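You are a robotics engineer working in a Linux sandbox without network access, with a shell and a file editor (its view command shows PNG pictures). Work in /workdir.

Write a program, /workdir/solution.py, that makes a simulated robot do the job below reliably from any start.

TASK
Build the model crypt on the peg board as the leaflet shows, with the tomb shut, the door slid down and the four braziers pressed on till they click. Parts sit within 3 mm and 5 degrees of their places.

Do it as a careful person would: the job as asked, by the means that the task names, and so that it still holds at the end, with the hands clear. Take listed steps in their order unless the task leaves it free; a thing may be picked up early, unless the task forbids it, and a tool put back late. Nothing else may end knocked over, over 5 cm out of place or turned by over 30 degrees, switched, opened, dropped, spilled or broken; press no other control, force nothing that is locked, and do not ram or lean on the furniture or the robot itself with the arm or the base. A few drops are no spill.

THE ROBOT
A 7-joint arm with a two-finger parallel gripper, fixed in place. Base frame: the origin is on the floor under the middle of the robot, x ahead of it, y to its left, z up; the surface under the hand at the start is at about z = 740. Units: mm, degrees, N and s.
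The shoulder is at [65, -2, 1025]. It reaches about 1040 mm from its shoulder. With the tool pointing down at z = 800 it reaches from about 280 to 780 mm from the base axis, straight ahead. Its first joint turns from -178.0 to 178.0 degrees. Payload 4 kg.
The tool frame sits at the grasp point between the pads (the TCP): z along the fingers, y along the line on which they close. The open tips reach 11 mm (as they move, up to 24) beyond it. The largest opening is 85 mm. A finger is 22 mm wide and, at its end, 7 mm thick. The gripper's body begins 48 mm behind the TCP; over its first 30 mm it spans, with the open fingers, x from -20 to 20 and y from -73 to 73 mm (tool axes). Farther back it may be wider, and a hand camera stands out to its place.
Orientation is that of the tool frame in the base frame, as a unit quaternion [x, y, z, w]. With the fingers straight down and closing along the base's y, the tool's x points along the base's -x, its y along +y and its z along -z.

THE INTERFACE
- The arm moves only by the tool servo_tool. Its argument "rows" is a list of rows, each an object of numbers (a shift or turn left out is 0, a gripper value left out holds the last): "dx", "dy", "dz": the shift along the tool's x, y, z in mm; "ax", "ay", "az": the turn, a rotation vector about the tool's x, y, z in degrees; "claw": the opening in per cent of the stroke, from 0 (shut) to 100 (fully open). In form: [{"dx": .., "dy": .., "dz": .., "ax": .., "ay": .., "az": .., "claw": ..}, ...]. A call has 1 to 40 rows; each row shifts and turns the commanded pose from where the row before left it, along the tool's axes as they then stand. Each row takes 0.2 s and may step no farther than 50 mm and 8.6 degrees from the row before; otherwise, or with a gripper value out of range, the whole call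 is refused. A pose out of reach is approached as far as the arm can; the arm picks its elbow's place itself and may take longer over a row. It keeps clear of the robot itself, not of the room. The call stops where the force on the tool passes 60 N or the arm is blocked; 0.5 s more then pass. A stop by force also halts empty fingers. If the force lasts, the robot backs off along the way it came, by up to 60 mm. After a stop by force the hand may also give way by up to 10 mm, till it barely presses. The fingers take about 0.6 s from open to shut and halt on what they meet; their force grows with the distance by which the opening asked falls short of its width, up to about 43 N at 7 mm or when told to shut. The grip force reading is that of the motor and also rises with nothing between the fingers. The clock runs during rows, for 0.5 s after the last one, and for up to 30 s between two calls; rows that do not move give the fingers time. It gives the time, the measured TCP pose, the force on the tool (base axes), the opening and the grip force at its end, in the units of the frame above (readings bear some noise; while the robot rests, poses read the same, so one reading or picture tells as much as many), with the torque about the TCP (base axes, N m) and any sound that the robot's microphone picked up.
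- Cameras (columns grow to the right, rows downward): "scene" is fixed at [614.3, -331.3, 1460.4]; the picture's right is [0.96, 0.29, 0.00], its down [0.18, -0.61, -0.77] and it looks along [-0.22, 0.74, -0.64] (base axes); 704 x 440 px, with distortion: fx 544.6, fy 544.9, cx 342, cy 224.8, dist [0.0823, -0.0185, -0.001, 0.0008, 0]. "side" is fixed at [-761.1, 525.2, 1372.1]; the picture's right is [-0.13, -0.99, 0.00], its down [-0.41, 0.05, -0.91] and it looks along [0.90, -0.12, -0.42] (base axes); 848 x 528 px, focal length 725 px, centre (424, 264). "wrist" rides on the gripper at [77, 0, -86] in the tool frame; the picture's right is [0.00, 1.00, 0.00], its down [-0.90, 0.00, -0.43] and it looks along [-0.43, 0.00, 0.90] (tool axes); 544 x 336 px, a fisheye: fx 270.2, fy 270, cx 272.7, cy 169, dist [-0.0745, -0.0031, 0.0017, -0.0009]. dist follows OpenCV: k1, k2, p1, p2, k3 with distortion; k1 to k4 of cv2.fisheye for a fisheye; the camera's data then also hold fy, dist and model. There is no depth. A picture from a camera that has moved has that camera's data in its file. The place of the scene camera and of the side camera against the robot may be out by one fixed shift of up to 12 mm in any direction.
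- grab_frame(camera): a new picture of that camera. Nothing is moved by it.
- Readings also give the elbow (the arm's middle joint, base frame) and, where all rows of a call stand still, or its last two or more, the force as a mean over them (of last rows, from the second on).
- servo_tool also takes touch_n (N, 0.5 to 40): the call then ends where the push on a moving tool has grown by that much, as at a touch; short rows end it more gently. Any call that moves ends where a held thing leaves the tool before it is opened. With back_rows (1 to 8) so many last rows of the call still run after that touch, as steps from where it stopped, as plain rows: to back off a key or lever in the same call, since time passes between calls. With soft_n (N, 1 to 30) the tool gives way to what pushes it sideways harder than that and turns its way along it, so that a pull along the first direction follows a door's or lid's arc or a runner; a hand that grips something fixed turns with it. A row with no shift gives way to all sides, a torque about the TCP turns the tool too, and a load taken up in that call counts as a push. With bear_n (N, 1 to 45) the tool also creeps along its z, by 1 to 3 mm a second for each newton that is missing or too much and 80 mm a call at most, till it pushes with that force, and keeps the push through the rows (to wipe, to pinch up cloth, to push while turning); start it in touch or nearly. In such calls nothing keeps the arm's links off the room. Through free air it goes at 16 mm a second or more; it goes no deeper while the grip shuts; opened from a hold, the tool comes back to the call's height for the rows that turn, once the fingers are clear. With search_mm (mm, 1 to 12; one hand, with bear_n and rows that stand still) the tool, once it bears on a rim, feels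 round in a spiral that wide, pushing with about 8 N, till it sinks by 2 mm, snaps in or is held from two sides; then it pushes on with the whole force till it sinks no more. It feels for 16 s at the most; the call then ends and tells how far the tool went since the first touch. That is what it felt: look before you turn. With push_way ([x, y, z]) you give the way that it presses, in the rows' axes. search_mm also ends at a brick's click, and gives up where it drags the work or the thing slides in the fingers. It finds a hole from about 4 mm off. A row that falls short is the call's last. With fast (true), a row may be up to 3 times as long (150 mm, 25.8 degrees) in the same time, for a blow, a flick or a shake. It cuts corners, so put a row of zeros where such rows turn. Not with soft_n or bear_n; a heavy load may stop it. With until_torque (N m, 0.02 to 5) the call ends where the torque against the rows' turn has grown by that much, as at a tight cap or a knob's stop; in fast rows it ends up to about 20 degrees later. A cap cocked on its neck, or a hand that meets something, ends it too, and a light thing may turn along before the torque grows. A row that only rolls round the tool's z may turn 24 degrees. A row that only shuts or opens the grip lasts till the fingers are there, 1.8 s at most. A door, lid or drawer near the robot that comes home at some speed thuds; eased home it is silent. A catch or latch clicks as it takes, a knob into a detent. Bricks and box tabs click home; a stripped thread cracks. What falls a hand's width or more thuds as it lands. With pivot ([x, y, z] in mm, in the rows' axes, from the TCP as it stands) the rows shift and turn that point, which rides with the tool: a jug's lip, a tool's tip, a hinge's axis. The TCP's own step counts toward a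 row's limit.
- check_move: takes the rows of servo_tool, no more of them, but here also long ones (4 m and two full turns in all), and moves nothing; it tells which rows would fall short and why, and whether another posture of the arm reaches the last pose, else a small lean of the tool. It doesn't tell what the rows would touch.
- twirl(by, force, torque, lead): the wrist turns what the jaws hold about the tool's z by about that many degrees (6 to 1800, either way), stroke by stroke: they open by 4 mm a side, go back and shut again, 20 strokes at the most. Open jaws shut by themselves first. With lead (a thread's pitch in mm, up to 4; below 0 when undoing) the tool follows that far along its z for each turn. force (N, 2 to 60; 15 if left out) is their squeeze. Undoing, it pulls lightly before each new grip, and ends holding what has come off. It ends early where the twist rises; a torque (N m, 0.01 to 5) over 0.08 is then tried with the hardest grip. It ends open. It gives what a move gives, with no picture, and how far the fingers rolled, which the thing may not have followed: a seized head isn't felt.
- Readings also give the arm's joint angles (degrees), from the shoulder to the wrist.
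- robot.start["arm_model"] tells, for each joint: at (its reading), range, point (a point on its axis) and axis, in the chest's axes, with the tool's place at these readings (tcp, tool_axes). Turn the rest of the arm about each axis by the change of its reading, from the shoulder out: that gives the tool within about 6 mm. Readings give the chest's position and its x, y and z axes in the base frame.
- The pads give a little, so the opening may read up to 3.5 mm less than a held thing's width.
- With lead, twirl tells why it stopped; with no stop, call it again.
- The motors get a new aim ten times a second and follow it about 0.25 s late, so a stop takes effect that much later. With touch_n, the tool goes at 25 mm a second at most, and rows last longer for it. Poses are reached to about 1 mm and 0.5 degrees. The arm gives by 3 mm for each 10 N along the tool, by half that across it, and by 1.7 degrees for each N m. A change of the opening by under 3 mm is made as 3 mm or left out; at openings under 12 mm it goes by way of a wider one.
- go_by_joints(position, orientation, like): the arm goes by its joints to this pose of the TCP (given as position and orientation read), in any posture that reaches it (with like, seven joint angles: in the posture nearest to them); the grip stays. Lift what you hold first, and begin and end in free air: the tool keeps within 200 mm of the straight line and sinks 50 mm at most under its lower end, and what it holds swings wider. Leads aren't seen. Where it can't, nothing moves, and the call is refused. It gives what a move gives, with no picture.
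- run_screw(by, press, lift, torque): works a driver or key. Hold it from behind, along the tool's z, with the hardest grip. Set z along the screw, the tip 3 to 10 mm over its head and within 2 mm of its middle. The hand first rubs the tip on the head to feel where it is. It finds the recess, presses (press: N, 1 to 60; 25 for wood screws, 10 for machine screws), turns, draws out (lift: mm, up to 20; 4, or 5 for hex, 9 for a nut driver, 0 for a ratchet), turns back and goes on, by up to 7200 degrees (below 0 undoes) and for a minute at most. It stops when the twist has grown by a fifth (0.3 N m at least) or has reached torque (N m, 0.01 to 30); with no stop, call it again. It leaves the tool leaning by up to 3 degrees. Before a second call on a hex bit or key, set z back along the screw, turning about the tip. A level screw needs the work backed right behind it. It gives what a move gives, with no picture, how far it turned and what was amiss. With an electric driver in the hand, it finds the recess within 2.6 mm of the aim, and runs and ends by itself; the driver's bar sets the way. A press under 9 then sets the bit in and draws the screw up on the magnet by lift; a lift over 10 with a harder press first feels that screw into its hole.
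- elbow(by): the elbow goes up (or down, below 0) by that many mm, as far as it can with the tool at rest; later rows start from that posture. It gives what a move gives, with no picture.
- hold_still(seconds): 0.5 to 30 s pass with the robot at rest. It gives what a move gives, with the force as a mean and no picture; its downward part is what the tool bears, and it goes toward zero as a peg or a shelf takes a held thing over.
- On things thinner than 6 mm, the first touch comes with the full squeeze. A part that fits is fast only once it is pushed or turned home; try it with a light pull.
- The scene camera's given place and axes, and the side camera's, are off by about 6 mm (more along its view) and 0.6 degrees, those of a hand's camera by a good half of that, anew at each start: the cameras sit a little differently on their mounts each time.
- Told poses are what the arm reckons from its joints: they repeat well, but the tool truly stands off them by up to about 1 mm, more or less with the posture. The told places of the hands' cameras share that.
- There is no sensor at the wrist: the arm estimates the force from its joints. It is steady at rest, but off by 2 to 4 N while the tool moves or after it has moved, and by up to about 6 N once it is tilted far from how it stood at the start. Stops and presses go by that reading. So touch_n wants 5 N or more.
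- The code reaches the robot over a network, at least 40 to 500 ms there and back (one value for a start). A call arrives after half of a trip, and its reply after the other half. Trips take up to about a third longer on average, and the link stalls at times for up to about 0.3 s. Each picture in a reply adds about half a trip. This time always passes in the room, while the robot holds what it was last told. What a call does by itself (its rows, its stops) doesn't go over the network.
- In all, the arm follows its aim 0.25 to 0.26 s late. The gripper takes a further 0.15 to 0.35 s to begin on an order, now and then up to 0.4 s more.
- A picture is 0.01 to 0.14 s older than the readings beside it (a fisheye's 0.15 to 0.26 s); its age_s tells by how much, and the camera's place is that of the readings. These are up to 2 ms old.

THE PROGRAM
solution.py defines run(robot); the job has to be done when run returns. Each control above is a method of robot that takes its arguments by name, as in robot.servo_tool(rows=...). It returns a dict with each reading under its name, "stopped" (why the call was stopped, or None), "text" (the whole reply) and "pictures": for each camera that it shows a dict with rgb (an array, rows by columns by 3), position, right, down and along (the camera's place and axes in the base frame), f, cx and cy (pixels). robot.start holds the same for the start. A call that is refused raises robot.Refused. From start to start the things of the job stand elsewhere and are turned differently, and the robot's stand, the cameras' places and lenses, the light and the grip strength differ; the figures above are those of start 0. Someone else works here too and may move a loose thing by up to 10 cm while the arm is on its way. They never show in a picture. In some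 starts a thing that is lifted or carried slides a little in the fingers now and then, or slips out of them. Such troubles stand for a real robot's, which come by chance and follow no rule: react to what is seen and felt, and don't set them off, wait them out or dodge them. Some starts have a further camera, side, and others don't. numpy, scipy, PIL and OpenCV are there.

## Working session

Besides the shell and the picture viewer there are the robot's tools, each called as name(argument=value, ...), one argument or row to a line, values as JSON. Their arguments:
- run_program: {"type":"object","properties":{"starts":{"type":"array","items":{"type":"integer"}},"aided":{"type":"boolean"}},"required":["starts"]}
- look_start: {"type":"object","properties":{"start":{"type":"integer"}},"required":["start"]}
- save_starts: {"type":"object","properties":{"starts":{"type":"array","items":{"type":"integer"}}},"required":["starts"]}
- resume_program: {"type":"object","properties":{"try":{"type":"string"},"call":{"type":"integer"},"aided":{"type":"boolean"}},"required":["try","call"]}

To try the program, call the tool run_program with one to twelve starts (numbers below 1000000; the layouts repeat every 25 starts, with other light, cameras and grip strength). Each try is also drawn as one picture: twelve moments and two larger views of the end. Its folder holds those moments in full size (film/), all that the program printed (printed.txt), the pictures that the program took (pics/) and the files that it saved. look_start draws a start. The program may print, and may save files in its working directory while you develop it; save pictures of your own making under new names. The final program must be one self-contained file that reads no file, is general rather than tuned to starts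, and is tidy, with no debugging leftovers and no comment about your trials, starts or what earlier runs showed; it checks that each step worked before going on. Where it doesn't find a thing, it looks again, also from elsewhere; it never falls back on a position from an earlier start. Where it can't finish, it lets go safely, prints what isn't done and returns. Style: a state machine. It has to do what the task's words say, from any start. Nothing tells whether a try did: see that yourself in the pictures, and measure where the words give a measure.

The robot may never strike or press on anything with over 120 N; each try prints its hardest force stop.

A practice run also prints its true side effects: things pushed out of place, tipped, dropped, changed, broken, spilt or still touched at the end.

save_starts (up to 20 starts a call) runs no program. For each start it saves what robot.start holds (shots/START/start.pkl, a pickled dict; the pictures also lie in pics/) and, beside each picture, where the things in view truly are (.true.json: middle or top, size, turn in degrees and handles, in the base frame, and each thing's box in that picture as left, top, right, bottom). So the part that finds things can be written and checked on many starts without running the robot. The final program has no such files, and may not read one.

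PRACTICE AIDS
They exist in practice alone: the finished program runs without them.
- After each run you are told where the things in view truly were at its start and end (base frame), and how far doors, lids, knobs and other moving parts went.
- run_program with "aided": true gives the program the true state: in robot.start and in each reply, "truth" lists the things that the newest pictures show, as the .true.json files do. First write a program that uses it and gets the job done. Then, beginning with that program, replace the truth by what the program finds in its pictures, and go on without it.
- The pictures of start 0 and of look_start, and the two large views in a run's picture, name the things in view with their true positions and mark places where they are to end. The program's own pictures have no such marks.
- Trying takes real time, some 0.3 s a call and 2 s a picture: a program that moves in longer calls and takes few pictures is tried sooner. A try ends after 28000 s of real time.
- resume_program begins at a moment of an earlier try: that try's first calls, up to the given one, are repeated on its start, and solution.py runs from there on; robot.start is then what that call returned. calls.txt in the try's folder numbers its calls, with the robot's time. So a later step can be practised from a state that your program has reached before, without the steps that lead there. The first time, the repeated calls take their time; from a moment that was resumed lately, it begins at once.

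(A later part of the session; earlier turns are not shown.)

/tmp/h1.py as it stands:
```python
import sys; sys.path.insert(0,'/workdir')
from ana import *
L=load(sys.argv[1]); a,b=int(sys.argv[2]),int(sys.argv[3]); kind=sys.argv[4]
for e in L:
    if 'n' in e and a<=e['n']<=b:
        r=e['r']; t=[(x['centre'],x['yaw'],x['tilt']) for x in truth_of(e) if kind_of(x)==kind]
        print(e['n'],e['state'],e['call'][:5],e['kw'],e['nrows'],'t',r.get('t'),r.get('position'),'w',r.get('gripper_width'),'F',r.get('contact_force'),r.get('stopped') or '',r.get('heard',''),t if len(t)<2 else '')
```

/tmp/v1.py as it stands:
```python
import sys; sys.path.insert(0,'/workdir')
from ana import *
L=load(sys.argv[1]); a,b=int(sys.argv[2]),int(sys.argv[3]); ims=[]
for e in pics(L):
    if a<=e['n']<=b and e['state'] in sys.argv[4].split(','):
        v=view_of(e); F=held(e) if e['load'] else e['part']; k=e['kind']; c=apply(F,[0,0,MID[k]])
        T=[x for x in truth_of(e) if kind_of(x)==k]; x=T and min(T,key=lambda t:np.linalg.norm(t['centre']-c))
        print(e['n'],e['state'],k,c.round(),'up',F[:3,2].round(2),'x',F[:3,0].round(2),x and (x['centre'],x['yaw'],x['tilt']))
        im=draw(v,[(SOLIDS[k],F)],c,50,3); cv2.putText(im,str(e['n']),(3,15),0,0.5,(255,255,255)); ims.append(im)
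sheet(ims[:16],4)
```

```bash
cd /workdir && python /tmp/h1.py 023_start63 555 571 door | cut -c1-330 | sed -E "s/, 'push_way': \[[^]]*\]//"; python /tmp/h1.py 023_start53 560 568 door | cut -c1-200; python /tmp/v1.py 023_start63 553 570 approach,grip,carry; cp v/a.png v/b.png;  python /tmp/v1.py 023_start59 500 520 approach,grip,carry,release; cp v/a.png v/c.png; python /tmp/v1.py 023_start50 1017 1040 approach,grip,carry,release; python - <<'E'
import cv2,numpy as np
a=[cv2.imread('/workdir/v/%s.png'%n)[:300] for n in 'bca']; cv2.imwrite('/workdir/v/a.png',np.vstack(a))
E
```

```text
555 approach grab_ {'camera': 'wrist'} 0 t None None w None F None   [([605.0, 14.0, 744.0], 179.0, 84)]
556 grip servo {'touch_n': 10.0} 26 t 1206.0 [604.3, -17.5, 762.8] w 61.1 F [2.2, -0.6, -4.4]   [([605.0, 14.0, 744.0], 179.0, 84)]
557 grip servo {} 2 t 1208.0 [604.1, -17.8, 762.9] w 49.9 F [2.3, -1.0, -5.2]   [([604.0, 14.0, 744.0], 179.0, 84)]
558 grip grab_ {'camera': 'wrist'} 0 t None None w None F None   [([604.0, 14.0, 744.0], 179.0, 84)]
559 grip servo {} 8 t 1210.4 [604.1, -17.4, 862.5] w 49.9 F [1.1, 0.2, -4.1]   [([604.0, 15.0, 844.0], 180.0, 85)]
560 carry servo {} 24 t 1216.0 [496.0, 302.2, 937.9] w 49.9 F [2.1, -1.1, -1.7]   [([483.0, 317.0, 904.0], 42.0, 6)]
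561 carry grab_ {'camera': 'wrist'} 0 t None None w None F None   [([483.0, 317.0, 904.0], 42.0, 6)]
562 insert servo {'touch_n': 10.0} 13 t 1221.2 [495.6, 302.7, 886.3] w 49.9 F [1.0, -0.8, -1.7]   [([482.0, 317.0, 852.0], 42.0, 6)]
563 insert servo {'touch_n': 7} 40 t 1225.5 [495.7, 302.8, 865.8] w 49.9 F [2.5, -0.7, -0.2] stopped in row 18: the force on the tool changed by as much as was asked; the commanded pose now lies on the row's line, as far along as the tool got  [([482.0, 318.0, 832.0], 42.0, 6)]
564 insert servo {'bear_n': 12, 'search_mm': 4} 2 t 1241.0 [476.4, 325.6, 800.0] w 49.9 F [2.4, -0.4, 2.9]   [([454.0, 349.0, 774.0], 42.0, 37)]
565 press servo {'touch_n': 12} 19 t 1242.8 [476.4, 325.4, 800.0] w 49.9 F [0.6, -0.6, 0.1] stopped in row 6: the force on the tool changed by as much as was asked; the commanded pose now lies on the row's line, as far along as the tool got  [([454.0, 349.0, 774.0], 42.0, 37)]
566 release servo {} 2 t 1244.2 [475.9, 325.4, 799.7] w 62.0 F [0.5, 0.4, -1.0]   [([458.0, 345.0, 766.0], 42.0, 8)]
567 release servo {} 8 t 1246.4 [478.6, 327.2, 899.3] w 62.0 F [3.4, -1.3, -1.9]   [([444.0, 357.0, 744.0], 40.0, 84)]
568 retake servo {} 16 t 1250.8 [483.8, 315.4, 932.2] w 85.2 F [0.7, -0.3, 0.4]   [([444.0, 357.0, 744.0], 40.0, 84)]
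569 retake servo {'touch_n': 10.0} 25 t 1256.5 [484.0, 315.0, 832.2] w 22.9 F [0.4, -1.7, 0.7]   [([444.0, 357.0, 744.0], 40.0, 84)]
570 retake servo {} 2 t 1257.9 [484.0, 315.0, 832.3] w 0.0 F [0.6, -1.7, 1.0]   [([444.0, 357.0, 744.0], 40.0, 84)]
571 retake servo {} 2 t 1259.5 [484.0, 315.0, 832.3] w 22.9 F [0.2, -1.9, 0.9]   [([444.0, 357.0, 744.0], 40.0, 84)]
560 approach servo {} 9 t 1164.5 [570.2, 336.2, 902.6] w 84.8 F [-0.6, -0.1, -1.2]   [([592.0, 344.0, 788.0], 154.0, 76)]
561 grip servo {'touch_n': 10.0} 23 t 1169.7 [587.8, 338.4, 804.5] w 82.0 F [-1.1, -0.6, 0.7]   [([592.0, 344.0, 788.0], 154.0, 76)]
562 grip servo {} 2 t 1171.7 [593.3, 337.4, 808.7] w 31.6 F [4.7, -2.0, 3.7]   [([589.0, 345.0, 788.0], 151.0, 77)]
563 grip servo {} 2 t 1173.8 [593.6, 337.5, 808.8] w 81.6 F [-0.9, -0.6, 1.1]   [([590.0, 344.0, 789.0], 152.0, 79)]
564 grip servo {} 2 t 1175.8 [593.5, 337.2, 809.4] w 31.6 F [1.7, 0.0, 3.2]   [([589.0, 344.0, 789.0], 151.0, 78)]
565 grip servo {} 2 t 1177.6 [593.3, 337.7, 808.7] w 81.6 F [-0.4, 0.1, 1.4]   [([590.0, 344.0, 789.0], 151.0, 79)]
566 grip servo {} 2 t 1179.2 [594.0, 337.2, 809.7] w 31.6 F [2.1, -0.9, 3.0]   [([589.0, 344.0, 789.0], 151.0, 79)]
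567 grip servo {} 2 t 1181.0 [593.4, 337.4, 808.6] w 81.6 F [0.3, 0.1, 0.3]   [([590.0, 344.0, 789.0], 152.0, 79)]
568 grip servo {} 8 t 1183.2 [566.1, 337.5, 899.9] w 81.6 F [-1.1, -0.5, -1.3]   [([590.0, 344.0, 789.0], 152.0, 79)]
555 approach door [606.  14. 744.] up [-0.01 -1.    0.07] x [-1.    0.01  0.  ] ([605.0, 14.0, 744.0], 179.0, 84)
558 grip door [604.   3. 751.] up [-0.01 -0.4  -0.92] x [ 1.   -0.01 -0.  ] ([604.0, 14.0, 744.0], 179.0, 84)
561 carry door [485. 316. 905.] up [-0.  0.  1.] x [ 0.74  0.67 -0.  ] ([483.0, 317.0, 904.0], 42.0, 6)
503 approach door [384. 312. 760.] up [ 0.94 -0.25  0.22] x [ 0.22 -0.06 -0.97] ([386.0, 312.0, 761.0], -16.0, 77)
506 grip door [391. 311. 752.] up [ 0.37 -0.11  0.92] x [-0.89  0.25  0.38] ([386.0, 312.0, 761.0], -14.0, 76)
509 carry door [469. 346. 906.] up [0. 0. 1.] x [-0.61  0.79  0.  ] ([470.0, 345.0, 907.0], 128.0, 1)
519 release door [470. 345. 792.] up [0. 0. 1.] x [ 0.61 -0.8   0.  ] ([469.0, 345.0, 792.0], 127.0, 0)
1019 approach door [496.  95. 744.] up [ 0.01 -1.    0.07] x [-1.   -0.01  0.  ] ([496.0, 93.0, 744.0], 0.0, 84)
1022 grip door [494.  67. 770.] up [-0.    0.8  -0.61] x [ 1.  0. -0.] ([496.0, 93.0, 745.0], 0.0, 87)
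1025 carry door [333. 301. 907.] up [ 0.   -0.01  1.  ] x [-0.72  0.69  0.  ] ([336.0, 302.0, 907.0], -44.0, 1)
1037 release door [334. 301. 791.] up [0. 0. 1.] x [ 0.73 -0.69 -0.  ] ([336.0, 301.0, 792.0], -43.0, 0)
1039 release door [335. 301. 792.] up [0. 0. 1.] x [ 0.73 -0.69  0.  ] ([336.0, 301.0, 792.0], -43.0, 0)
```

View /workdir/v/a.png

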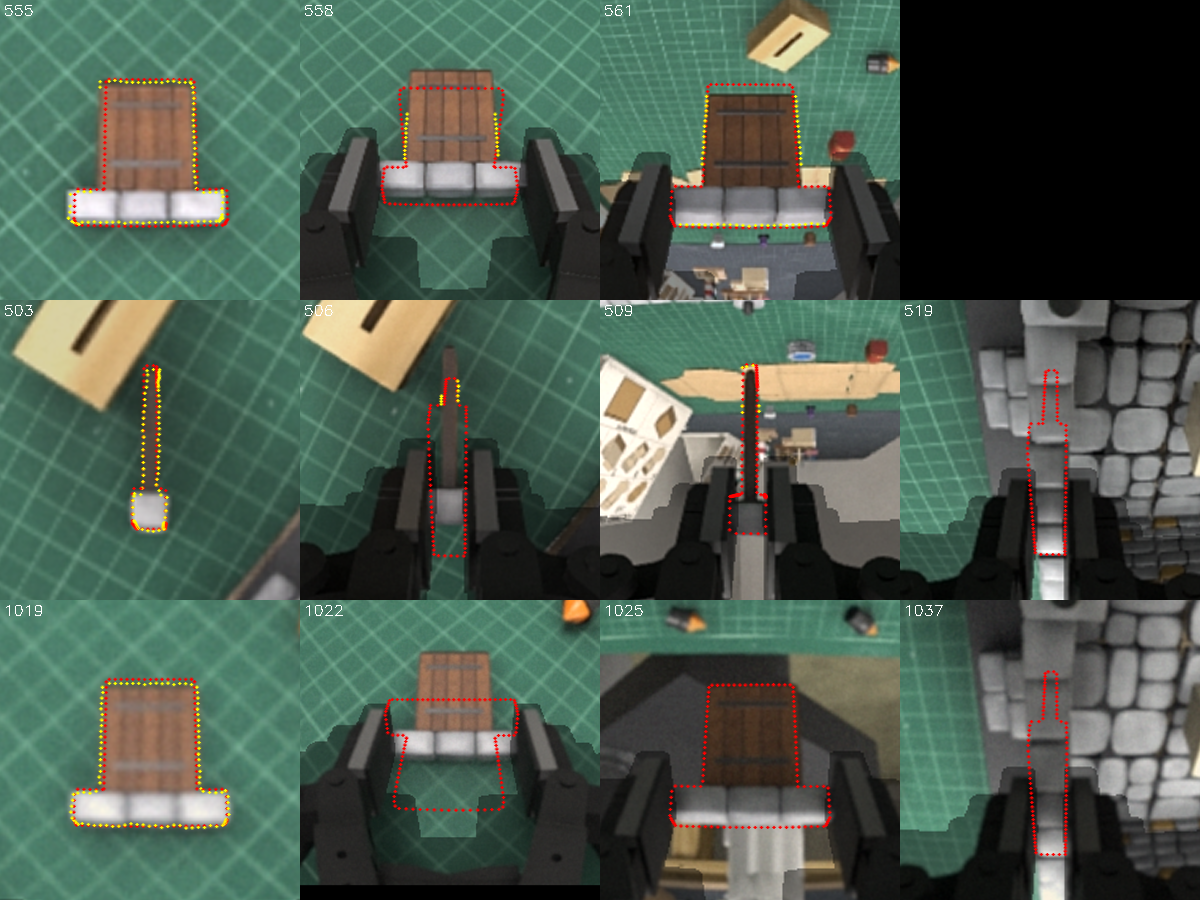

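```bash
cd /workdir; wc -l src/*.py; cat build.py; cat src/00_head.py src/10_models.py
```

```text
   167 src/00_head.py
   139 src/10_models.py
   112 src/15_hand.py
   183 src/20_view.py
    51 src/30_board.py
    56 src/35_track.py
   261 src/40_survey.py
   119 src/45_world.py
   135 src/47_stray.py
   292 src/50_plan.py
   120 src/60_arm.py
   405 src/70_job.py
  2040 total
import glob, sys
src=''.join(open(f).read() for f in sorted(glob.glob('/workdir/src/*.py'))).rstrip()+'\n'
if 'final' not in sys.argv:
    src+=open('/workdir/tail.py').read().replace("exec(SPIES) if 'SPIES' in globals() else None",open('/workdir/spies.py').read())
open('/workdir/solution.py','w').write(src)
"""Builds the model crypt on the peg board, step by step as its leaflet shows.

The hand's camera finds the parts by their outlines against the green mat. A planner
picks a grasp that is clear both where a part lies and where it belongs, and sets the
part down in between when there is none. Every step is checked by sight and by feel.
Lengths are in mm, angles in degrees, forces in N.
"""
import enum
import functools
import itertools
from collections import Counter, namedtuple

import cv2
import numpy as np
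from scipy.optimize import least_squares
from scipy.spatial import ConvexHull
from scipy.spatial.transform import Rotation


# ---------------------------------------------------------------- poses and shapes

QUARTERS = (0, 90, 180, 270)


def pose(x=0.0, y=0.0, z=0.0, yaw=0.0, pitch=0.0, roll=0.0):
    """A 4 x 4 transform: a shift, then turns about z, y and x."""
    angles = np.radians([yaw, pitch, roll])
    (cz, cy, cx), (sz, sy, sx) = np.cos(angles), np.sin(angles)
    return np.array([[cz * cy, cz * sy * sx - sz * cx, cz * sy * cx + sz * sx, x],
                     [sz * cy, sz * sy * sx + cz * cx, sz * sy * cx - cz * sx, y],
                     [-sy, cy * sx, cy * cx, z],
                     [0.0, 0.0, 0.0, 1.0]])


def to_pose(vector):
    """The transform for a shift and a rotation vector."""
    frame = np.eye(4)
    frame[:3, :3] = cv2.Rodrigues(np.radians(vector[3:]))[0]
    frame[:3, 3] = vector[:3]
    return frame


def to_vector(frame):
    """The shift and the rotation vector of a transform."""
    return np.r_[frame[:3, 3], Rotation.from_matrix(frame[:3, :3]).as_rotvec(degrees=True)]


def inverse(frame):
    return np.linalg.inv(frame)


def apply(frame, points):
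    return np.asarray(points, float) @ frame[:3, :3].T + frame[:3, 3]


def distance(a, b):
    """How far apart two poses are, and by what angle they differ."""
    step = to_vector(inverse(a) @ b)
    return np.linalg.norm(step[:3]), np.linalg.norm(step[3:])


def unit(vectors):
    return vectors / np.maximum(np.linalg.norm(vectors, axis=-1, keepdims=True), 1e-12)


class Solid:
    """A convex piece of a thing, given by its corners."""

    def __init__(self, corners, material):
        self.corners = np.asarray(corners, float)
        self.material = material
        self.planes = np.unique(ConvexHull(self.corners).equations.round(5), axis=0)
        low, high = self.corners.min(0), self.corners.max(0)
        self.centre, self.half = (low + high) / 2, (high - low) / 2
        self.radius = np.linalg.norm(self.half)

    def cast(self, origin, rays):
        """The distance at which each ray meets the solid; infinite for a miss."""
        depth = np.full(len(rays), np.inf)
        toward = self.centre - origin
        near = np.flatnonzero(rays @ toward > np.sqrt(max(toward @ toward - self.radius ** 2, 0)))
        slope = rays[near] @ self.planes[:, :3].T
        slope[np.abs(slope) < 1e-9] = 1e-9
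        reach = -(self.planes[:, :3] @ origin + self.planes[:, 3]) / slope
        enter = np.where(slope < 0, reach, 0).max(1)
        leave = np.where(slope > 0, reach, np.inf).min(1)
        depth[near] = np.where(enter < leave, enter, np.inf)
        return depth

    def rim(self, origin, spacing):
        """Points along the outline seen from origin, each with its outward direction."""
        along = unit(self.centre - origin)
        across = unit(np.cross(along, [0.31, 0.52, 0.05]))
        rays = self.corners - origin
        flat = rays @ np.array([across, np.cross(along, across)]).T / np.maximum(rays @ along, 1)[:, None]
        ring = self.corners[cv2.convexHull(np.float32(flat * 1e3), returnPoints=False)[:, 0]]
        sides = np.roll(ring, -1, 0) - ring
        outward = unit(np.cross(ring - origin, sides))
        outward *= np.sign(np.sum(outward * (ring - self.corners.mean(0)), 1))[:, None]
        lengths = np.linalg.norm(sides, axis=1)
        ends = np.cumsum(lengths)
        marks = np.arange(spacing / 2, ends[-1], spacing)
        side = np.searchsorted(ends, marks)
        share = 1 - (ends[side] - marks) / lengths[side]
        return ring[side] + share[:, None] * sides[side], outward[side]


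def block(xs, ys, zs, material='stone'):
    return Solid(list(itertools.product(xs, ys, zs)), material)


def drum(radii, heights, material, x=0.0, y=0.0):
    """An upright round solid with the given radius at each height."""
    turn = np.linspace(0, 2 * np.pi, 16, endpoint=False)
    return Solid([(x + r * np.cos(a), y + r * np.sin(a), z) for r, z in zip(radii, heights) for a in turn],
                 material)


def cast(solids, frame, origin, rays):
    """For each ray the distance to the nearest of the posed solids, and that solid's number."""
    origin, rays = apply(inverse(frame), origin), rays @ frame[:3, :3]
    depths = np.array([solid.cast(origin, rays) for solid in solids])
    return depths.min(0), depths.argmin(0)


class Boxes:
    """Oriented boxes, for telling whether things would touch."""

    def __init__(self, frames, halves):
        self.frames, self.halves = np.reshape(frames, (-1, 4, 4)), np.reshape(halves, (-1, 3))

    @staticmethod
    def around(solids, margin=0.0):
        return Boxes([pose(*s.centre) for s in solids], [s.half + margin for s in solids])

    @staticmethod
    def join(groups):
        return Boxes(np.concatenate([g.frames for g in groups]), np.concatenate([g.halves for g in groups]))

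    def at(self, frames):
        """The boxes carried to one pose, or to each of several."""
        frames = np.reshape(frames, (-1, 1, 4, 4))
        return Boxes(frames @ self.frames, np.tile(self.halves, (len(frames), 1)))

    def corners(self):
        signs = np.array(list(itertools.product((-1, 1), repeat=3)))
        return (np.einsum('nij,nkj->nki', self.frames[:, :3, :3], self.halves[:, None] * signs)
                + self.frames[:, None, :3, 3]).reshape(-1, 3)

    def bounds(self):
        return self.frames[:, :3, 3], np.einsum('nij,nj->ni', np.abs(self.frames[:, :3, :3]), self.halves)

    def gap(self, other, enough=10.0):
        """The least gap to the other boxes, up to enough; below zero where they overlap."""
        (mine, my_size), (theirs, their_size) = self.bounds(), other.bounds()
        a, b = np.nonzero(np.all(np.abs(mine[:, None] - theirs) < my_size[:, None] + their_size + enough, 2))
        if not len(a):
            return enough
        axes_a, axes_b = (f[:, :3, :3].transpose(0, 2, 1) for f in (self.frames[a], other.frames[b]))
        crossed = np.cross(axes_a[:, :, None], axes_b[:, None]).reshape(-1, 9, 3)
        axes = np.concatenate([axes_a, axes_b, unit(crossed + 1e-7 * axes_a[:, :1])], 1)
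        apart = np.abs(np.einsum('nkj,nj->nk', axes, theirs[b] - mine[a]))
        for own, halves in ((axes_a, self.halves[a]), (axes_b, other.halves[b])):
            apart -= np.einsum('nki,ni->nk', np.abs(axes @ own.transpose(0, 2, 1)), halves)
        return min(enough, apart.max(1).min())


# ---------------------------------------------------------------- the kit

EDGE = 25.4          # half a tile
PITCH = 51.8         # from peg to peg
WALL_Y = 19.9        # the middle of a tile's wall
PIN = 17.4           # a corner's pin, from the middle of its tile
BOARD_HEIGHT = 14.0
BASE, STONES, THICK = (-EDGE, EDGE), (-24.7, 24.7), (15.1, 25.0)

TILE = [block(BASE, BASE, (0, 5), 'wood'), block(STONES, STONES, (5, 11.6))]
STAND = [block((-27.5, 27.5), (-18, 18), (-4, 20), 'wood')]
PEGS = np.array([(i * PITCH, j * PITCH, 3.6) for i in (-1, 0, 1) for j in (-1, 0, 1)])
BOARD = [block((-92, 92), (-104, 92), (-BOARD_HEIGHT, 0), 'board'),
         block((-19, 19), (-103, -78), (0, 5)), block((-19, 19), (-91, -78), (5, 10))]
BOARD += [block((x - 6.5, x + 6.5), (y - 6.5, y + 6.5), (0, 5.5), 'cream') for x, y, _ in PEGS]

SOLIDS = {
    'floor': TILE + [block((-4.2, 4.2), (-11, 11), (11, 18))],
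    'wall': TILE + [block(STONES, THICK, (11, 63))],
    'doorway': TILE + [block((side * 17, side * 24.2), (14.6, 25.2), (11, 52.5)) for side in (-1, 1)]
    + [block((side * 13.2, side * 17), (14.6, 25.2), (11, 52)) for side in (-1, 1)],
    'corner': TILE + [block((-25, 24.7), THICK, (11, 63)), block((-25, -15.1), (-24.7, 25), (11, 63)),
                      block((-25.1, -9.4), (9.4, 25.1), (11, 67)), drum((3, 3), (67, 74), 'stone', -PIN, PIN)],
    'tomb': [block((-12, 12), (-21, 21), (0, 3), 'cream')]
    + [block((side * 8, side * 12), (-21, 21), (3, 18), 'cream') for side in (-1, 1)]
    + [block((-8, 8), (side * 17, side * 21), (3, 18), 'cream') for side in (-1, 1)],
    'lid': [block((-7.5, 7.5), (-16.5, 16.5), (0, 4.3), 'cream'), block((-13, 13), (-22, 22), (4.3, 10.3), 'cream'),
            Solid([(-7.5, 0, 10.3), (7.5, 0, 10.3), (0, -16, 10.3), (0, 16, 10.3), (0, 0, 13)], 'gold')],
    'door': [block((-15, 15), (-2, 2), (0, 40), 'plank'), block((-24.2, 24.2), (-4.9, 4.9), (40, 50.2))],
    'brazier': [drum((8, 8), (0, 11), 'black'), drum((8, 9, 9), (11, 15, 16.6), 'black'),
                drum((7.8, 6, 0.5), (16.6, 20, 29), 'flame')],
}
TILES = ('floor', 'wall', 'doorway', 'corner')
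IN_STAND = pose(z=4)

Slot = namedtuple('Slot', 'kind x y z yaw')    # on the board: its origin is the centre peg, the doorstep is at -y
TOMB = Slot('tomb', 0, 0, 13, 0)
SLOTS = [Slot('floor', 0, 0, 0, 0), TOMB, Slot('lid', 0, 0, 27.1, 0),
         Slot('wall', 0, PITCH, 0, 0), Slot('wall', -PITCH, 0, 0, 90), Slot('wall', PITCH, 0, 0, -90),
         Slot('doorway', 0, -PITCH, 0, 180),
         Slot('corner', -PITCH, PITCH, 0, 0), Slot('corner', -PITCH, -PITCH, 0, 90),
         Slot('corner', PITCH, -PITCH, 0, 180), Slot('corner', PITCH, PITCH, 0, -90),
         Slot('door', 0, -PITCH - WALL_Y, 13, 0)]
SLOTS += [Slot('brazier', i * (PITCH + PIN), j * (PITCH + PIN), 67, 0) for i in (-1, 1) for j in (-1, 1)]
FLOOR_JOINTS = np.array([(x, -10.6, 12) for x in range(7, 23, 2)] + [(9.5, -y, 12) for y in range(13, 23, 2)])

# Log ratios of red and blue to green and log brightness against the mat: their means, then their spreads.
MATERIALS = {
    'stone': ((0.0, 0.0, 0.25), (0.07, 0.08, 0.6)),
    'board': ((0.0, 0.02, -0.25), (0.07, 0.07, 0.3)),
    'cream': ((0.04, -0.16, 0.45), (0.08, 0.08, 0.6)),
    'wood': ((0.09, -0.28, 0.1), (0.15, 0.14, 0.6)),
    'gold': ((0.16, -0.52, 0.3), (0.15, 0.25, 0.6)),
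    'plank': ((0.22, -0.33, -0.8), (0.15, 0.2, 0.5)),
    'black': ((-0.02, -0.06, -0.55), (0.17, 0.17, 0.45)),
    'flame': ((0.47, -0.72, 0.15), (0.22, 0.3, 0.5)),
}
TELLING_MATERIALS = {'tomb': 'cream', 'lid': 'gold', 'door': 'plank', 'brazier': 'flame'}


def corners_of(kind):
    return np.concatenate([solid.corners for solid in SOLIDS[kind]])


def middle_of(kind):
    """About where a part's weight lies."""
    return np.average([s.centre for s in SOLIDS[kind]], 0, [s.half.prod() for s in SOLIDS[kind]])


def size_of(kind):
    return np.linalg.norm(np.ptp(corners_of(kind), axis=0))


def area_of(kind):
    """The area that a part covers, on average over all sides."""
    return ConvexHull(corners_of(kind)).area / 4


def grounded(kind, frame):
    """A part's pose shifted so that it touches z = 0, with its middle over the origin."""
    return pose(*-apply(frame, middle_of(kind))[:2], -apply(frame, corners_of(kind))[:, 2].min()) @ frame


@functools.lru_cache(maxsize=None)
def resting_poses(kind):
    """The ways in which a part can lie on a table at z = 0, its usual one first."""
    if kind == 'brazier':
        return [pose(z=9, pitch=84) @ pose(z=-14.5), pose()]
    middle, planes, rests = middle_of(kind), ConvexHull(corners_of(kind)).equations, [pose()]
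    for plane in sorted(planes, key=lambda p: -p[:3] @ middle - p[3]):
        down, height = plane[:3], -plane[:3] @ middle - plane[3]
        foot = middle + height * down
        if (planes @ np.r_[foot, 1]).max() < 0.1 and all(rest[2, :3] @ down > -0.99 for rest in rests):
            rest = np.eye(4)
            rest[:3, :3] = Rotation.align_vectors([[0, 0, -1]], [down])[0].as_matrix()
            rests.append(grounded(kind, rest))
    return rests


def toppled(kind, frame):
    """The rest into which a part falls when it is let go on the table at a slant."""
    spokes, down = corners_of(kind) - middle_of(kind), -frame[2, :3]
    for _ in range(400):
        foot = spokes[(spokes @ down).argmax()]
        down = unit(down - 0.01 * unit(foot - (foot @ down) * down))
    return min(resting_poses(kind), key=lambda rest: rest[2, :3] @ down)


class Thing:
    """Something on the table: its solids, their pose, and the room to leave round them."""

    def __init__(self, solids, frame, margin):
        self.solids, self.pose, self.margin = solids, frame, margin

    @property
    def place(self):
        return apply(self.pose, np.mean([s.centre for s in self.solids], 0))

    def boxes(self, caution=1.0):
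        return Boxes.around(self.solids, caution * self.margin).at(self.pose)


class Part(Thing):
    """A loose part of the kit, with the views that it was found in.

    An upright door comes with its stand, unless it is in its slot. A stray has fallen on or against other things.
    """

    def __init__(self, kind, frame, quality=0.0, views=(), stray=False, in_slot=False):
        self.kind, self.quality, self.views, self.stray = kind, quality, list(views), stray
        self.fallen = kind != 'brazier' and frame[2, 2] < 0.99
        self.in_stand = kind == 'door' and not (self.fallen or stray or in_slot)
        super().__init__(SOLIDS[kind] + (STAND if self.in_stand else []), frame, 2.5)


USUAL_RESTS = [(kind, IN_STAND if kind == 'door' else resting_poses(kind)[0]) for kind in SOLIDS]
FALLEN_RESTS = [(kind, rest) for kind in SOLIDS for rest in resting_poses(kind)[1:]]
```

```bash
cd /workdir; cat src/70_job.py
```

```text
# ---------------------------------------------------------------- the job

TABLE = 740.0
# The camera's stations for a survey: its distance from the shoulder, its outward lean, and its bearings.
SURVEY_RINGS = ((320, 0, (82, 56, 30, 4)), (490, 0, (8, 30, 52, 74)), (665, 8, (82, 61, 40, 19, -2)))
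SURVEY_HEIGHT = 415.0
ROUND_THE_BOARD = ((0, 30), (70, 10), (120, 0), (0, 0), (-70, 10), (-120, 0))    # the hand's roll and lean
RING_HEIGHT, RING_RADIUS = 280.0, 70.0    # of the camera's stations for a close search
MOST_TRIES = 24      # for one slot; a survey that yields no move counts as several
MOST_MISHAPS = 40
UNREADABLE = (ArithmeticError, LookupError, ValueError, cv2.error)    # raised by pictures that show too little
BRAZIER_RIDE = 1.3    # how much higher than its model a lying brazier comes to sit in the fingers

# How a part goes in: the height from which it must go straight down, how far it keeps from its
# neighbours above that, the height below which it is in, and the push that takes it there.
Fitting = namedtuple('Fitting', 'entry aside home force')
FITTINGS = {'floor': Fitting(9, 0, 2.5, 12), 'wall': Fitting(9, 3, 2.5, 12), 'corner': Fitting(9, 3.5, 2.5, 12),
            'doorway': Fitting(16, 0, 2.5, 15), 'tomb': Fitting(8, 0, 2.2, 10), 'lid': Fitting(7, 0, 1.8, 10),
            'door': Fitting(48, 0, 9, 12), 'brazier': Fitting(11, 0, 4, 12)}

State = enum.Enum('State', 'FIND_BOARD SURVEY SEARCH CHOOSE APPROACH GRIP CARRY INSERT PRESS RELEASE RETAKE '
                           'PUT_ASIDE SET_DOWN RECOVER INSPECT FINISH DONE')


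def looking(eye, lean):
    """The tool pose that puts the camera at eye, looking down and outward."""
    return pose(*eye, yaw=bearing(eye), pitch=-lean) @ pose(roll=180) @ inverse(CAMERA)


class Builder:
    """The state machine. Each state is a method that does one step and returns the next state."""

    def __init__(self, robot):
        self.arm, self.world = Arm(robot), World(TABLE)
        self.planner = Planner(self.world)
        self.random = np.random.default_rng(0)
        self.surveys, self.mishaps, self.tries = 0, 0, Counter()
        self.in_doubt = False                       # whether a mishap may have changed things since the last look
        self.slot = self.move = self.seat = None    # the slot in work, the move for it, its pose on the board
        self.hold = self.appearance = None          # the tool in the frame of the held part, and that part's looks
        self.misses = 0                             # how often the held part has missed its place
        self.trouble_spots = []                     # where the hand was at the latest mishaps

    def run(self):
        state = State.FIND_BOARD
        while state is not State.DONE and self.mishaps < MOST_MISHAPS + 3:
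            try:
                state = getattr(self, state.name.lower())()
            except (Blocked, Dropped, self.arm.robot.Refused, *UNREADABLE):
                self.mishaps += 1
                state = State.RECOVER if self.mishaps < MOST_MISHAPS else State.FINISH
        left = self.world.needed()
        print('Not in place: ' + ', '.join(f'{count} x {kind}' for kind, count in left.items()) if left
              else 'The crypt is built.')

    # ------------------------------------------------------------ helpers

    def held_pose(self):
        return self.arm.tool @ inverse(self.hold)

    def target(self):
        return self.move.target if self.seat is None else self.world.board @ self.seat

    def is_in(self):
        """Whether the held part is down in its slot."""
        return self.held_pose()[2, 3] - self.target()[2, 3] < FITTINGS[self.slot.kind].home

    def overhead(self):
        """A pose high above the near side of the table."""
        return looking(around_shoulder(450, bearing(self.arm.tool[:3, 3]), self.world.table + SURVEY_HEIGHT), 0)

    def go_to(self, goal):
        """Takes the hand, and what it holds, to a pose above the things on the table."""
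        if self.arm.load:
            load = Boxes.around(SOLIDS[self.move.part.kind]).at(inverse(self.hold))
            boxes, opening = Boxes.join([hand_boxes(self.move.grasp.width), load]), None
        else:
            boxes, opening = hand_boxes(FULLY_OPEN), FULLY_OPEN
        if self.arm.elbow_swing > (80 if self.arm.load else 50):
            overhead = self.overhead()
            self.arm.travel(self.planner.route(self.arm.tool, overhead, boxes), opening=opening)
            self.arm.take_posture(overhead)
        self.arm.travel(self.planner.route(self.arm.tool, goal, boxes), opening=opening)
        if max(distance(self.arm.tool, goal)) > 15:
            raise Blocked()

    def rise_from(self, tool):
        self.arm.travel([raised(tool, height) for height in (4, 12, 25, 45, 70, RISE)])

    def come_down(self, tool, height, opening=None):
        """Lowers the hand with care to some height above a tool pose; tells whether the way was free."""
        stations = [raised(tool, over) for over in (70, 45, 25) if over > height] + [raised(tool, height)]
        return self.arm.follow(stations, step=5, opening=opening, touch_n=GUARD)

    def let_go(self):
        self.arm.set_fingers(self.arm.opening + 2 * PLAY)

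    def take_hold_again(self):
        """Shuts the fingers on the part that they have just let go of."""
        if not self.arm.grip(self.move.grasp.width, self.move.grasp.width + 3):
            self.arm.set_fingers(self.move.grasp.opening)
            raise Dropped()

    def look_at_load(self):
        """Takes a picture, and notes from it whether the part has slid in the fingers."""
        view, kind = self.arm.look(), self.move.part.kind
        if kind != 'brazier':
            hold, match = self.appearance.follow(view, self.hold, self.move.grasp.width, 15 if kind in TILES else 3)
            if match > max(0.55, self.appearance.match(view, view.tool @ inverse(self.hold)) + 0.2):
                self.hold = hold
        return view

    def tour(self):
        """Pictures of the whole table, each time from somewhat other places."""
        views = []
        for radius, lean, bearings in SURVEY_RINGS:
            outward, sideways = self.random.uniform(-1, 1, 2) * (25, 8) * bool(self.surveys)
            for direction in bearings:
                eye = around_shoulder(radius + outward, direction + sideways, self.world.table + SURVEY_HEIGHT)
                goal = leaned(looking(eye, lean))
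                if self.surveys or views:
                    self.go_to(goal)
                if not views:
                    self.arm.take_posture(goal)
                views.append(self.arm.look())
        self.surveys += 1
        return views

    def circle(self, board):
        """Close pictures of the board from all sides."""
        views, obstacles = [], self.world.obstacles()
        for roll, lean in ROUND_THE_BOARD:
            for back in range(0, 200, 15):
                goal = leaned(pose(*board[:3, 3], yaw=bearing(board[:3, 3]), pitch=-lean)
                              @ pose(-back / 2, yaw=roll, roll=180) @ pose(35, 0, -145 - back))
                if strain(goal) < BENT_BACK and hand_boxes(FULLY_OPEN).at(goal).gap(obstacles, 20) > 15:
                    self.go_to(goal)
                    views.append(self.arm.look())
                    break
        return views

    def ring(self, spot):
        """Close pictures from straight over a spot and from round about there."""
        views, obstacles, first = [], self.world.obstacles(), self.random.uniform(0, 45)
        for radius, direction in [(0, 0)] + [(RING_RADIUS, first + 45 * k) for k in range(8)]:
            eye = apply(pose(*spot, self.world.table + RING_HEIGHT, direction), [radius, 0, 0])
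            goal = min((leaned(looking(eye, lean)) for lean in (0, -10, -20)), key=lambda tool: max(strain(tool), 1))
            if strain(goal) < BENT_BACK and hand_boxes(FULLY_OPEN).at(goal).gap(obstacles, 20) > 15:
                self.go_to(goal)
                views.append(self.arm.look())
        return views

    def reinstate(self, views):
        """Counts struck-off parts as built again where close views show them in their slots after all."""
        world = self.world
        world.follow_board(views)
        for slot, seat in world.placed.items():
            if slot not in world.built and slot.kind in world.missing():
                if Relief(views, world, world.board[:2, 3]).confirms(slot.kind, world.board @ seat, self.random):
                    world.built[slot] = seat

    # ------------------------------------------------------------ states

    def find_board(self):
        """Finds the peg board, calibrates the camera on its pegs, and makes a first survey."""
        if self.surveys > 4:
            return State.FINISH
        views = self.tour()
        survey = Survey(views, self.world.table)
        rough = survey.board()
        if rough is None:
            return State.FIND_BOARD
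        self.world.leaflets = survey.leaflets(bearing(rough[:3, 3]))
        views += self.circle(rough)
        found = calibrate(views, rough)
        if found is None:
            return State.FIND_BOARD
        self.arm.correction, self.world.board = found
        self.world.table = self.world.board[2, 3] - BOARD_HEIGHT
        self.world.take_in(Survey(views, self.world.table))
        return State.CHOOSE

    def survey(self):
        """Looks at the whole table anew."""
        survey = Survey(self.tour(), self.world.table)
        if self.in_doubt:
            self.world.find_moved_board(survey)
        self.world.take_in(survey)
        return State.SEARCH if self.world.missing() else State.CHOOSE

    def search(self):
        """Looks closely for a missing part: on the board, where things went wrong, and where something new lies."""
        world, spots, strays = self.world, [], []
        for spot in [world.board[:2, 3]] + self.trouble_spots + world.novelties()[:2]:
            if world.missing() and all(np.linalg.norm(spot - other) > 90 for other in spots):
                spots.append(spot)
                views = self.ring(spot)
                if len(views) > 4 and len(spots) == 1:
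                    self.reinstate(views)
                if len(views) > 4:
                    relief = Relief(views, world, spot)
                    strays += [relief.find(kind, self.random) for kind in world.missing()]
        strays = [stray for stray in strays if stray.quality > LEAST_QUALITY.get(stray.kind, 0.25)]
        if strays:
            world.take_in_stray(max(strays, key=lambda stray: stray.quality * area_of(stray.kind)))
        return State.CHOOSE

    def choose(self):
        """Plans the next move for the first slot that is still empty."""
        self.slot = next((slot for slot in SLOTS if slot not in self.world.built), None)
        self.tries[self.slot] += 1
        if self.tries[self.slot] > MOST_TRIES:
            return State.FINISH
        if self.slot is None:
            return State.INSPECT if self.in_doubt else State.FINISH
        self.move, direct = self.planner.next_move(self.slot)
        if self.in_doubt and not (self.move and self.move.part.stray):
            return State.INSPECT
        if self.move is None:
            self.tries[self.slot] += MOST_TRIES // 4
            return State.SURVEY
        self.seat = inverse(self.world.board) @ self.move.target if direct else None
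        return State.APPROACH

    def approach(self):
        """Goes over the part and makes sure of what it is and of where it lies now."""
        part, loose = self.move.part, self.world.loose
        self.go_to(raised(part.pose @ self.move.grasp.entry, RISE))
        if part.stray:
            return State.GRIP
        view = self.arm.look()
        seen = seen_closely(view, part, self.world.needed())
        if seen is None:
            return State.SURVEY
        loose[loose.index(part)] = seen
        if self.world.disturbed(view, seen.place):
            return State.SURVEY
        self.move = self.move._replace(part=seen)
        shift, turn = distance(part.pose, seen.pose)
        return State.GRIP if seen.kind == part.kind and shift < 5 and turn < 10 else State.CHOOSE

    def grip(self):
        """Pinches the part, notes how it sits in the fingers, and lifts it."""
        part, grasp = self.move.part, self.move.grasp
        tool = part.pose @ grasp.entry
        self.in_doubt |= part.stray
        if self.come_down(tool, 0, grasp.opening):
            self.arm.settle(tool)
        elif not part.stray or distance(self.arm.tool, tool)[0] > 5:
            raise Blocked()
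        for _ in range(3):
            if self.arm.grip(grasp.width, grasp.opening - 2 if part.stray else grasp.width + 3):
                break
            self.arm.set_fingers(grasp.opening)
        else:
            self.rise_from(tool)
            return State.SURVEY
        self.world.loose.remove(part)
        if part.in_stand:
            for things in (self.world.clutter, self.world.fixtures):
                things.append(Thing(STAND, part.pose, part.margin))
        view = self.arm.look()
        off = to_vector(inverse(tool) @ view.tool)
        ride = BRAZIER_RIDE * np.hypot(*part.pose[2, :2]) if part.kind == 'brazier' else 0
        self.hold = pose(*-ride * part.pose[2, :3]) @ grasp.pose @ pose(off[0], 0, off[2], pitch=off[4])
        self.appearance = Appearance(view, SOLIDS[part.kind], view.tool @ inverse(self.hold), self.world.loose)
        self.misses = 0
        self.rise_from(tool)
        return State.CARRY

    def carry(self):
        """Takes the part over its place, and checks there both the part and the place."""
        self.go_to(raised(self.target() @ self.hold, RISE))
        view = self.look_at_load()
        if self.seat is None:
            return State.SET_DOWN
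        view.hide(SOLIDS[self.slot.kind], self.held_pose())
        sees_board = view.tool[2, 2] < -0.94 and self.tries[self.slot] < 5
        return State.PUT_ASIDE if sees_board and not self.world.follow_board([view]) else State.INSERT

    def insert(self):
        """Lowers the part into its slot by feel."""
        arm, slot, fitting = self.arm, self.slot, FITTINGS[self.slot.kind]
        aside = self.world.board @ pose(*np.sign([slot.x, slot.y]) * fitting.aside) @ self.seat
        arm.clicked = False
        if self.come_down(aside @ self.hold, fitting.entry):
            arm.settle(pose(z=fitting.entry) @ self.target() @ self.hold)
            arm.feel_down(fitting.entry + 8, 7)
        if self.held_pose()[2, 3] < self.target()[2, 3] + fitting.entry + 6:
            if not self.is_in() and slot.kind != 'door':
                self.look_at_load()
            if not self.is_in():
                arm.feel_round(4 + 2 * self.misses, fitting.force)
            if self.is_in() or arm.clicked and slot.kind == 'brazier':
                return State.PRESS
        self.misses += 1
        self.rise_from(self.target() @ self.hold)
        return State.CARRY if self.misses < 2 else State.PUT_ASIDE

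    def press(self):
        """Pushes the door right down and a brazier on till it clicks, with a fresh, square grip if need be."""
        arm, grasp = self.arm, self.move.grasp
        if self.slot.kind == 'door':
            arm.feel_down(25, FITTINGS['door'].force)
        if self.slot.kind != 'brazier':
            return State.RELEASE
        for fresh_grip, force in ((False, 20), (True, 22), (True, 30)):
            if fresh_grip and not arm.clicked:
                self.let_go()
                arm.settle(pose(z=2) @ self.target() @ grasp.pose)
                self.take_hold_again()
                self.hold = grasp.pose
            if not arm.clicked:
                arm.feel_down(0.8 * force, force)
        if arm.clicked:
            return State.RELEASE
        self.rise_from(self.target() @ self.hold)
        return State.PUT_ASIDE

    def release(self):
        """Lets go of the part in its slot, and takes it out again if it doesn't stay put."""
        arm, held = self.arm, self.held_pose()
        if self.move.part.fallen:
            self.let_go()
            self.rise_from(arm.aim)
            return State.RETAKE
        before = Appearance(arm.look(), SOLIDS[self.slot.kind], held)
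        self.let_go()
        view = arm.look()
        if self.slot.kind != 'brazier' and max(before.match(view, held), before.match(view, self.target())) < 0.35:
            self.take_hold_again()
            self.rise_from(arm.aim)
            return State.PUT_ASIDE
        self.world.built[self.slot] = self.world.placed[self.slot] = self.seat
        self.in_doubt |= not self.world.needed()
        self.rise_from(arm.aim)
        return State.CHOOSE

    def retake(self):
        """Takes a door that went in by an awkward hold squarely by its lintel, so as to push it right down."""
        door = Part('door', seats(self.slot, self.world.board)[0], in_slot=True)
        self.seat, self.in_doubt = inverse(self.world.board) @ door.pose, True
        self.move = self.planner.direct(door, [door.pose], self.world.obstacles())
        if self.move is None:
            raise Blocked()
        self.hold = self.move.grasp.pose
        self.go_to(raised(door.pose @ self.hold, RISE))
        if not self.come_down(door.pose @ self.hold, 0, self.move.grasp.opening):
            raise Blocked()
        self.take_hold_again()
        return State.PRESS

    def put_aside(self):
        """Heads for the mat with a part that wouldn't go in, so as to take it afresh."""
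        self.move = self.move._replace(target=self.planner.parking(self.move.part, self.move.grasp))
        self.seat, self.in_doubt = None, True
        return State.CARRY

    def set_down(self):
        """Puts the part down on the mat."""
        if self.come_down(self.move.target @ self.hold, 8):
            self.arm.feel_down(20, 6)
        elif self.held_pose()[2, 3] > self.move.target[2, 3] + 14 and self.misses < 4:
            self.misses += 1
            self.world.clutter.append(Thing(SOLIDS[self.move.part.kind], self.move.target, 10))
            raise Blocked()
        self.let_go()
        self.world.loose.append(Part(self.move.part.kind, self.move.target))
        self.rise_from(self.arm.aim)
        return State.SURVEY if self.in_doubt or self.world.loose[-1].fallen else State.CHOOSE

    def recover(self):
        """Backs away upward after a move that went wrong."""
        self.in_doubt, self.trouble_spots = True, [self.arm.tool[:2, 3]] + self.trouble_spots[:1]
        if not self.arm.load and self.move and self.arm.pinches_something():
            self.arm.load = self.arm.opening
        self.arm.follow([raised(self.arm.tool, 60)], step=10)
        if self.arm.load:
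            return State.PUT_ASIDE
        return State.FIND_BOARD if self.world.board is None else State.SURVEY

    def inspect(self):
        """Looks the crypt over, and strikes off the parts that are no longer in their slots."""
        views = self.circle(self.world.board)
        if not self.world.follow_board(views):
            self.in_doubt = True
            return State.SURVEY
        self.in_doubt, self.world.built = False, dict(self.world.placed)
        for slot, presence in self.world.presence(views).items():
            if presence < (0.5 if slot.kind in TILES else 0.15):
                del self.world.built[slot]
        return State.SURVEY if self.world.missing() else State.CHOOSE

    def finish(self):
        """Leaves the hand empty and clear of the table."""
        if self.arm.load:
            self.arm.feel_down(400, 6, step=5)
            self.let_go()
            self.rise_from(self.arm.aim)
        self.go_to(self.overhead())
        return State.DONE


def run(robot):
    Builder(robot).run()
```

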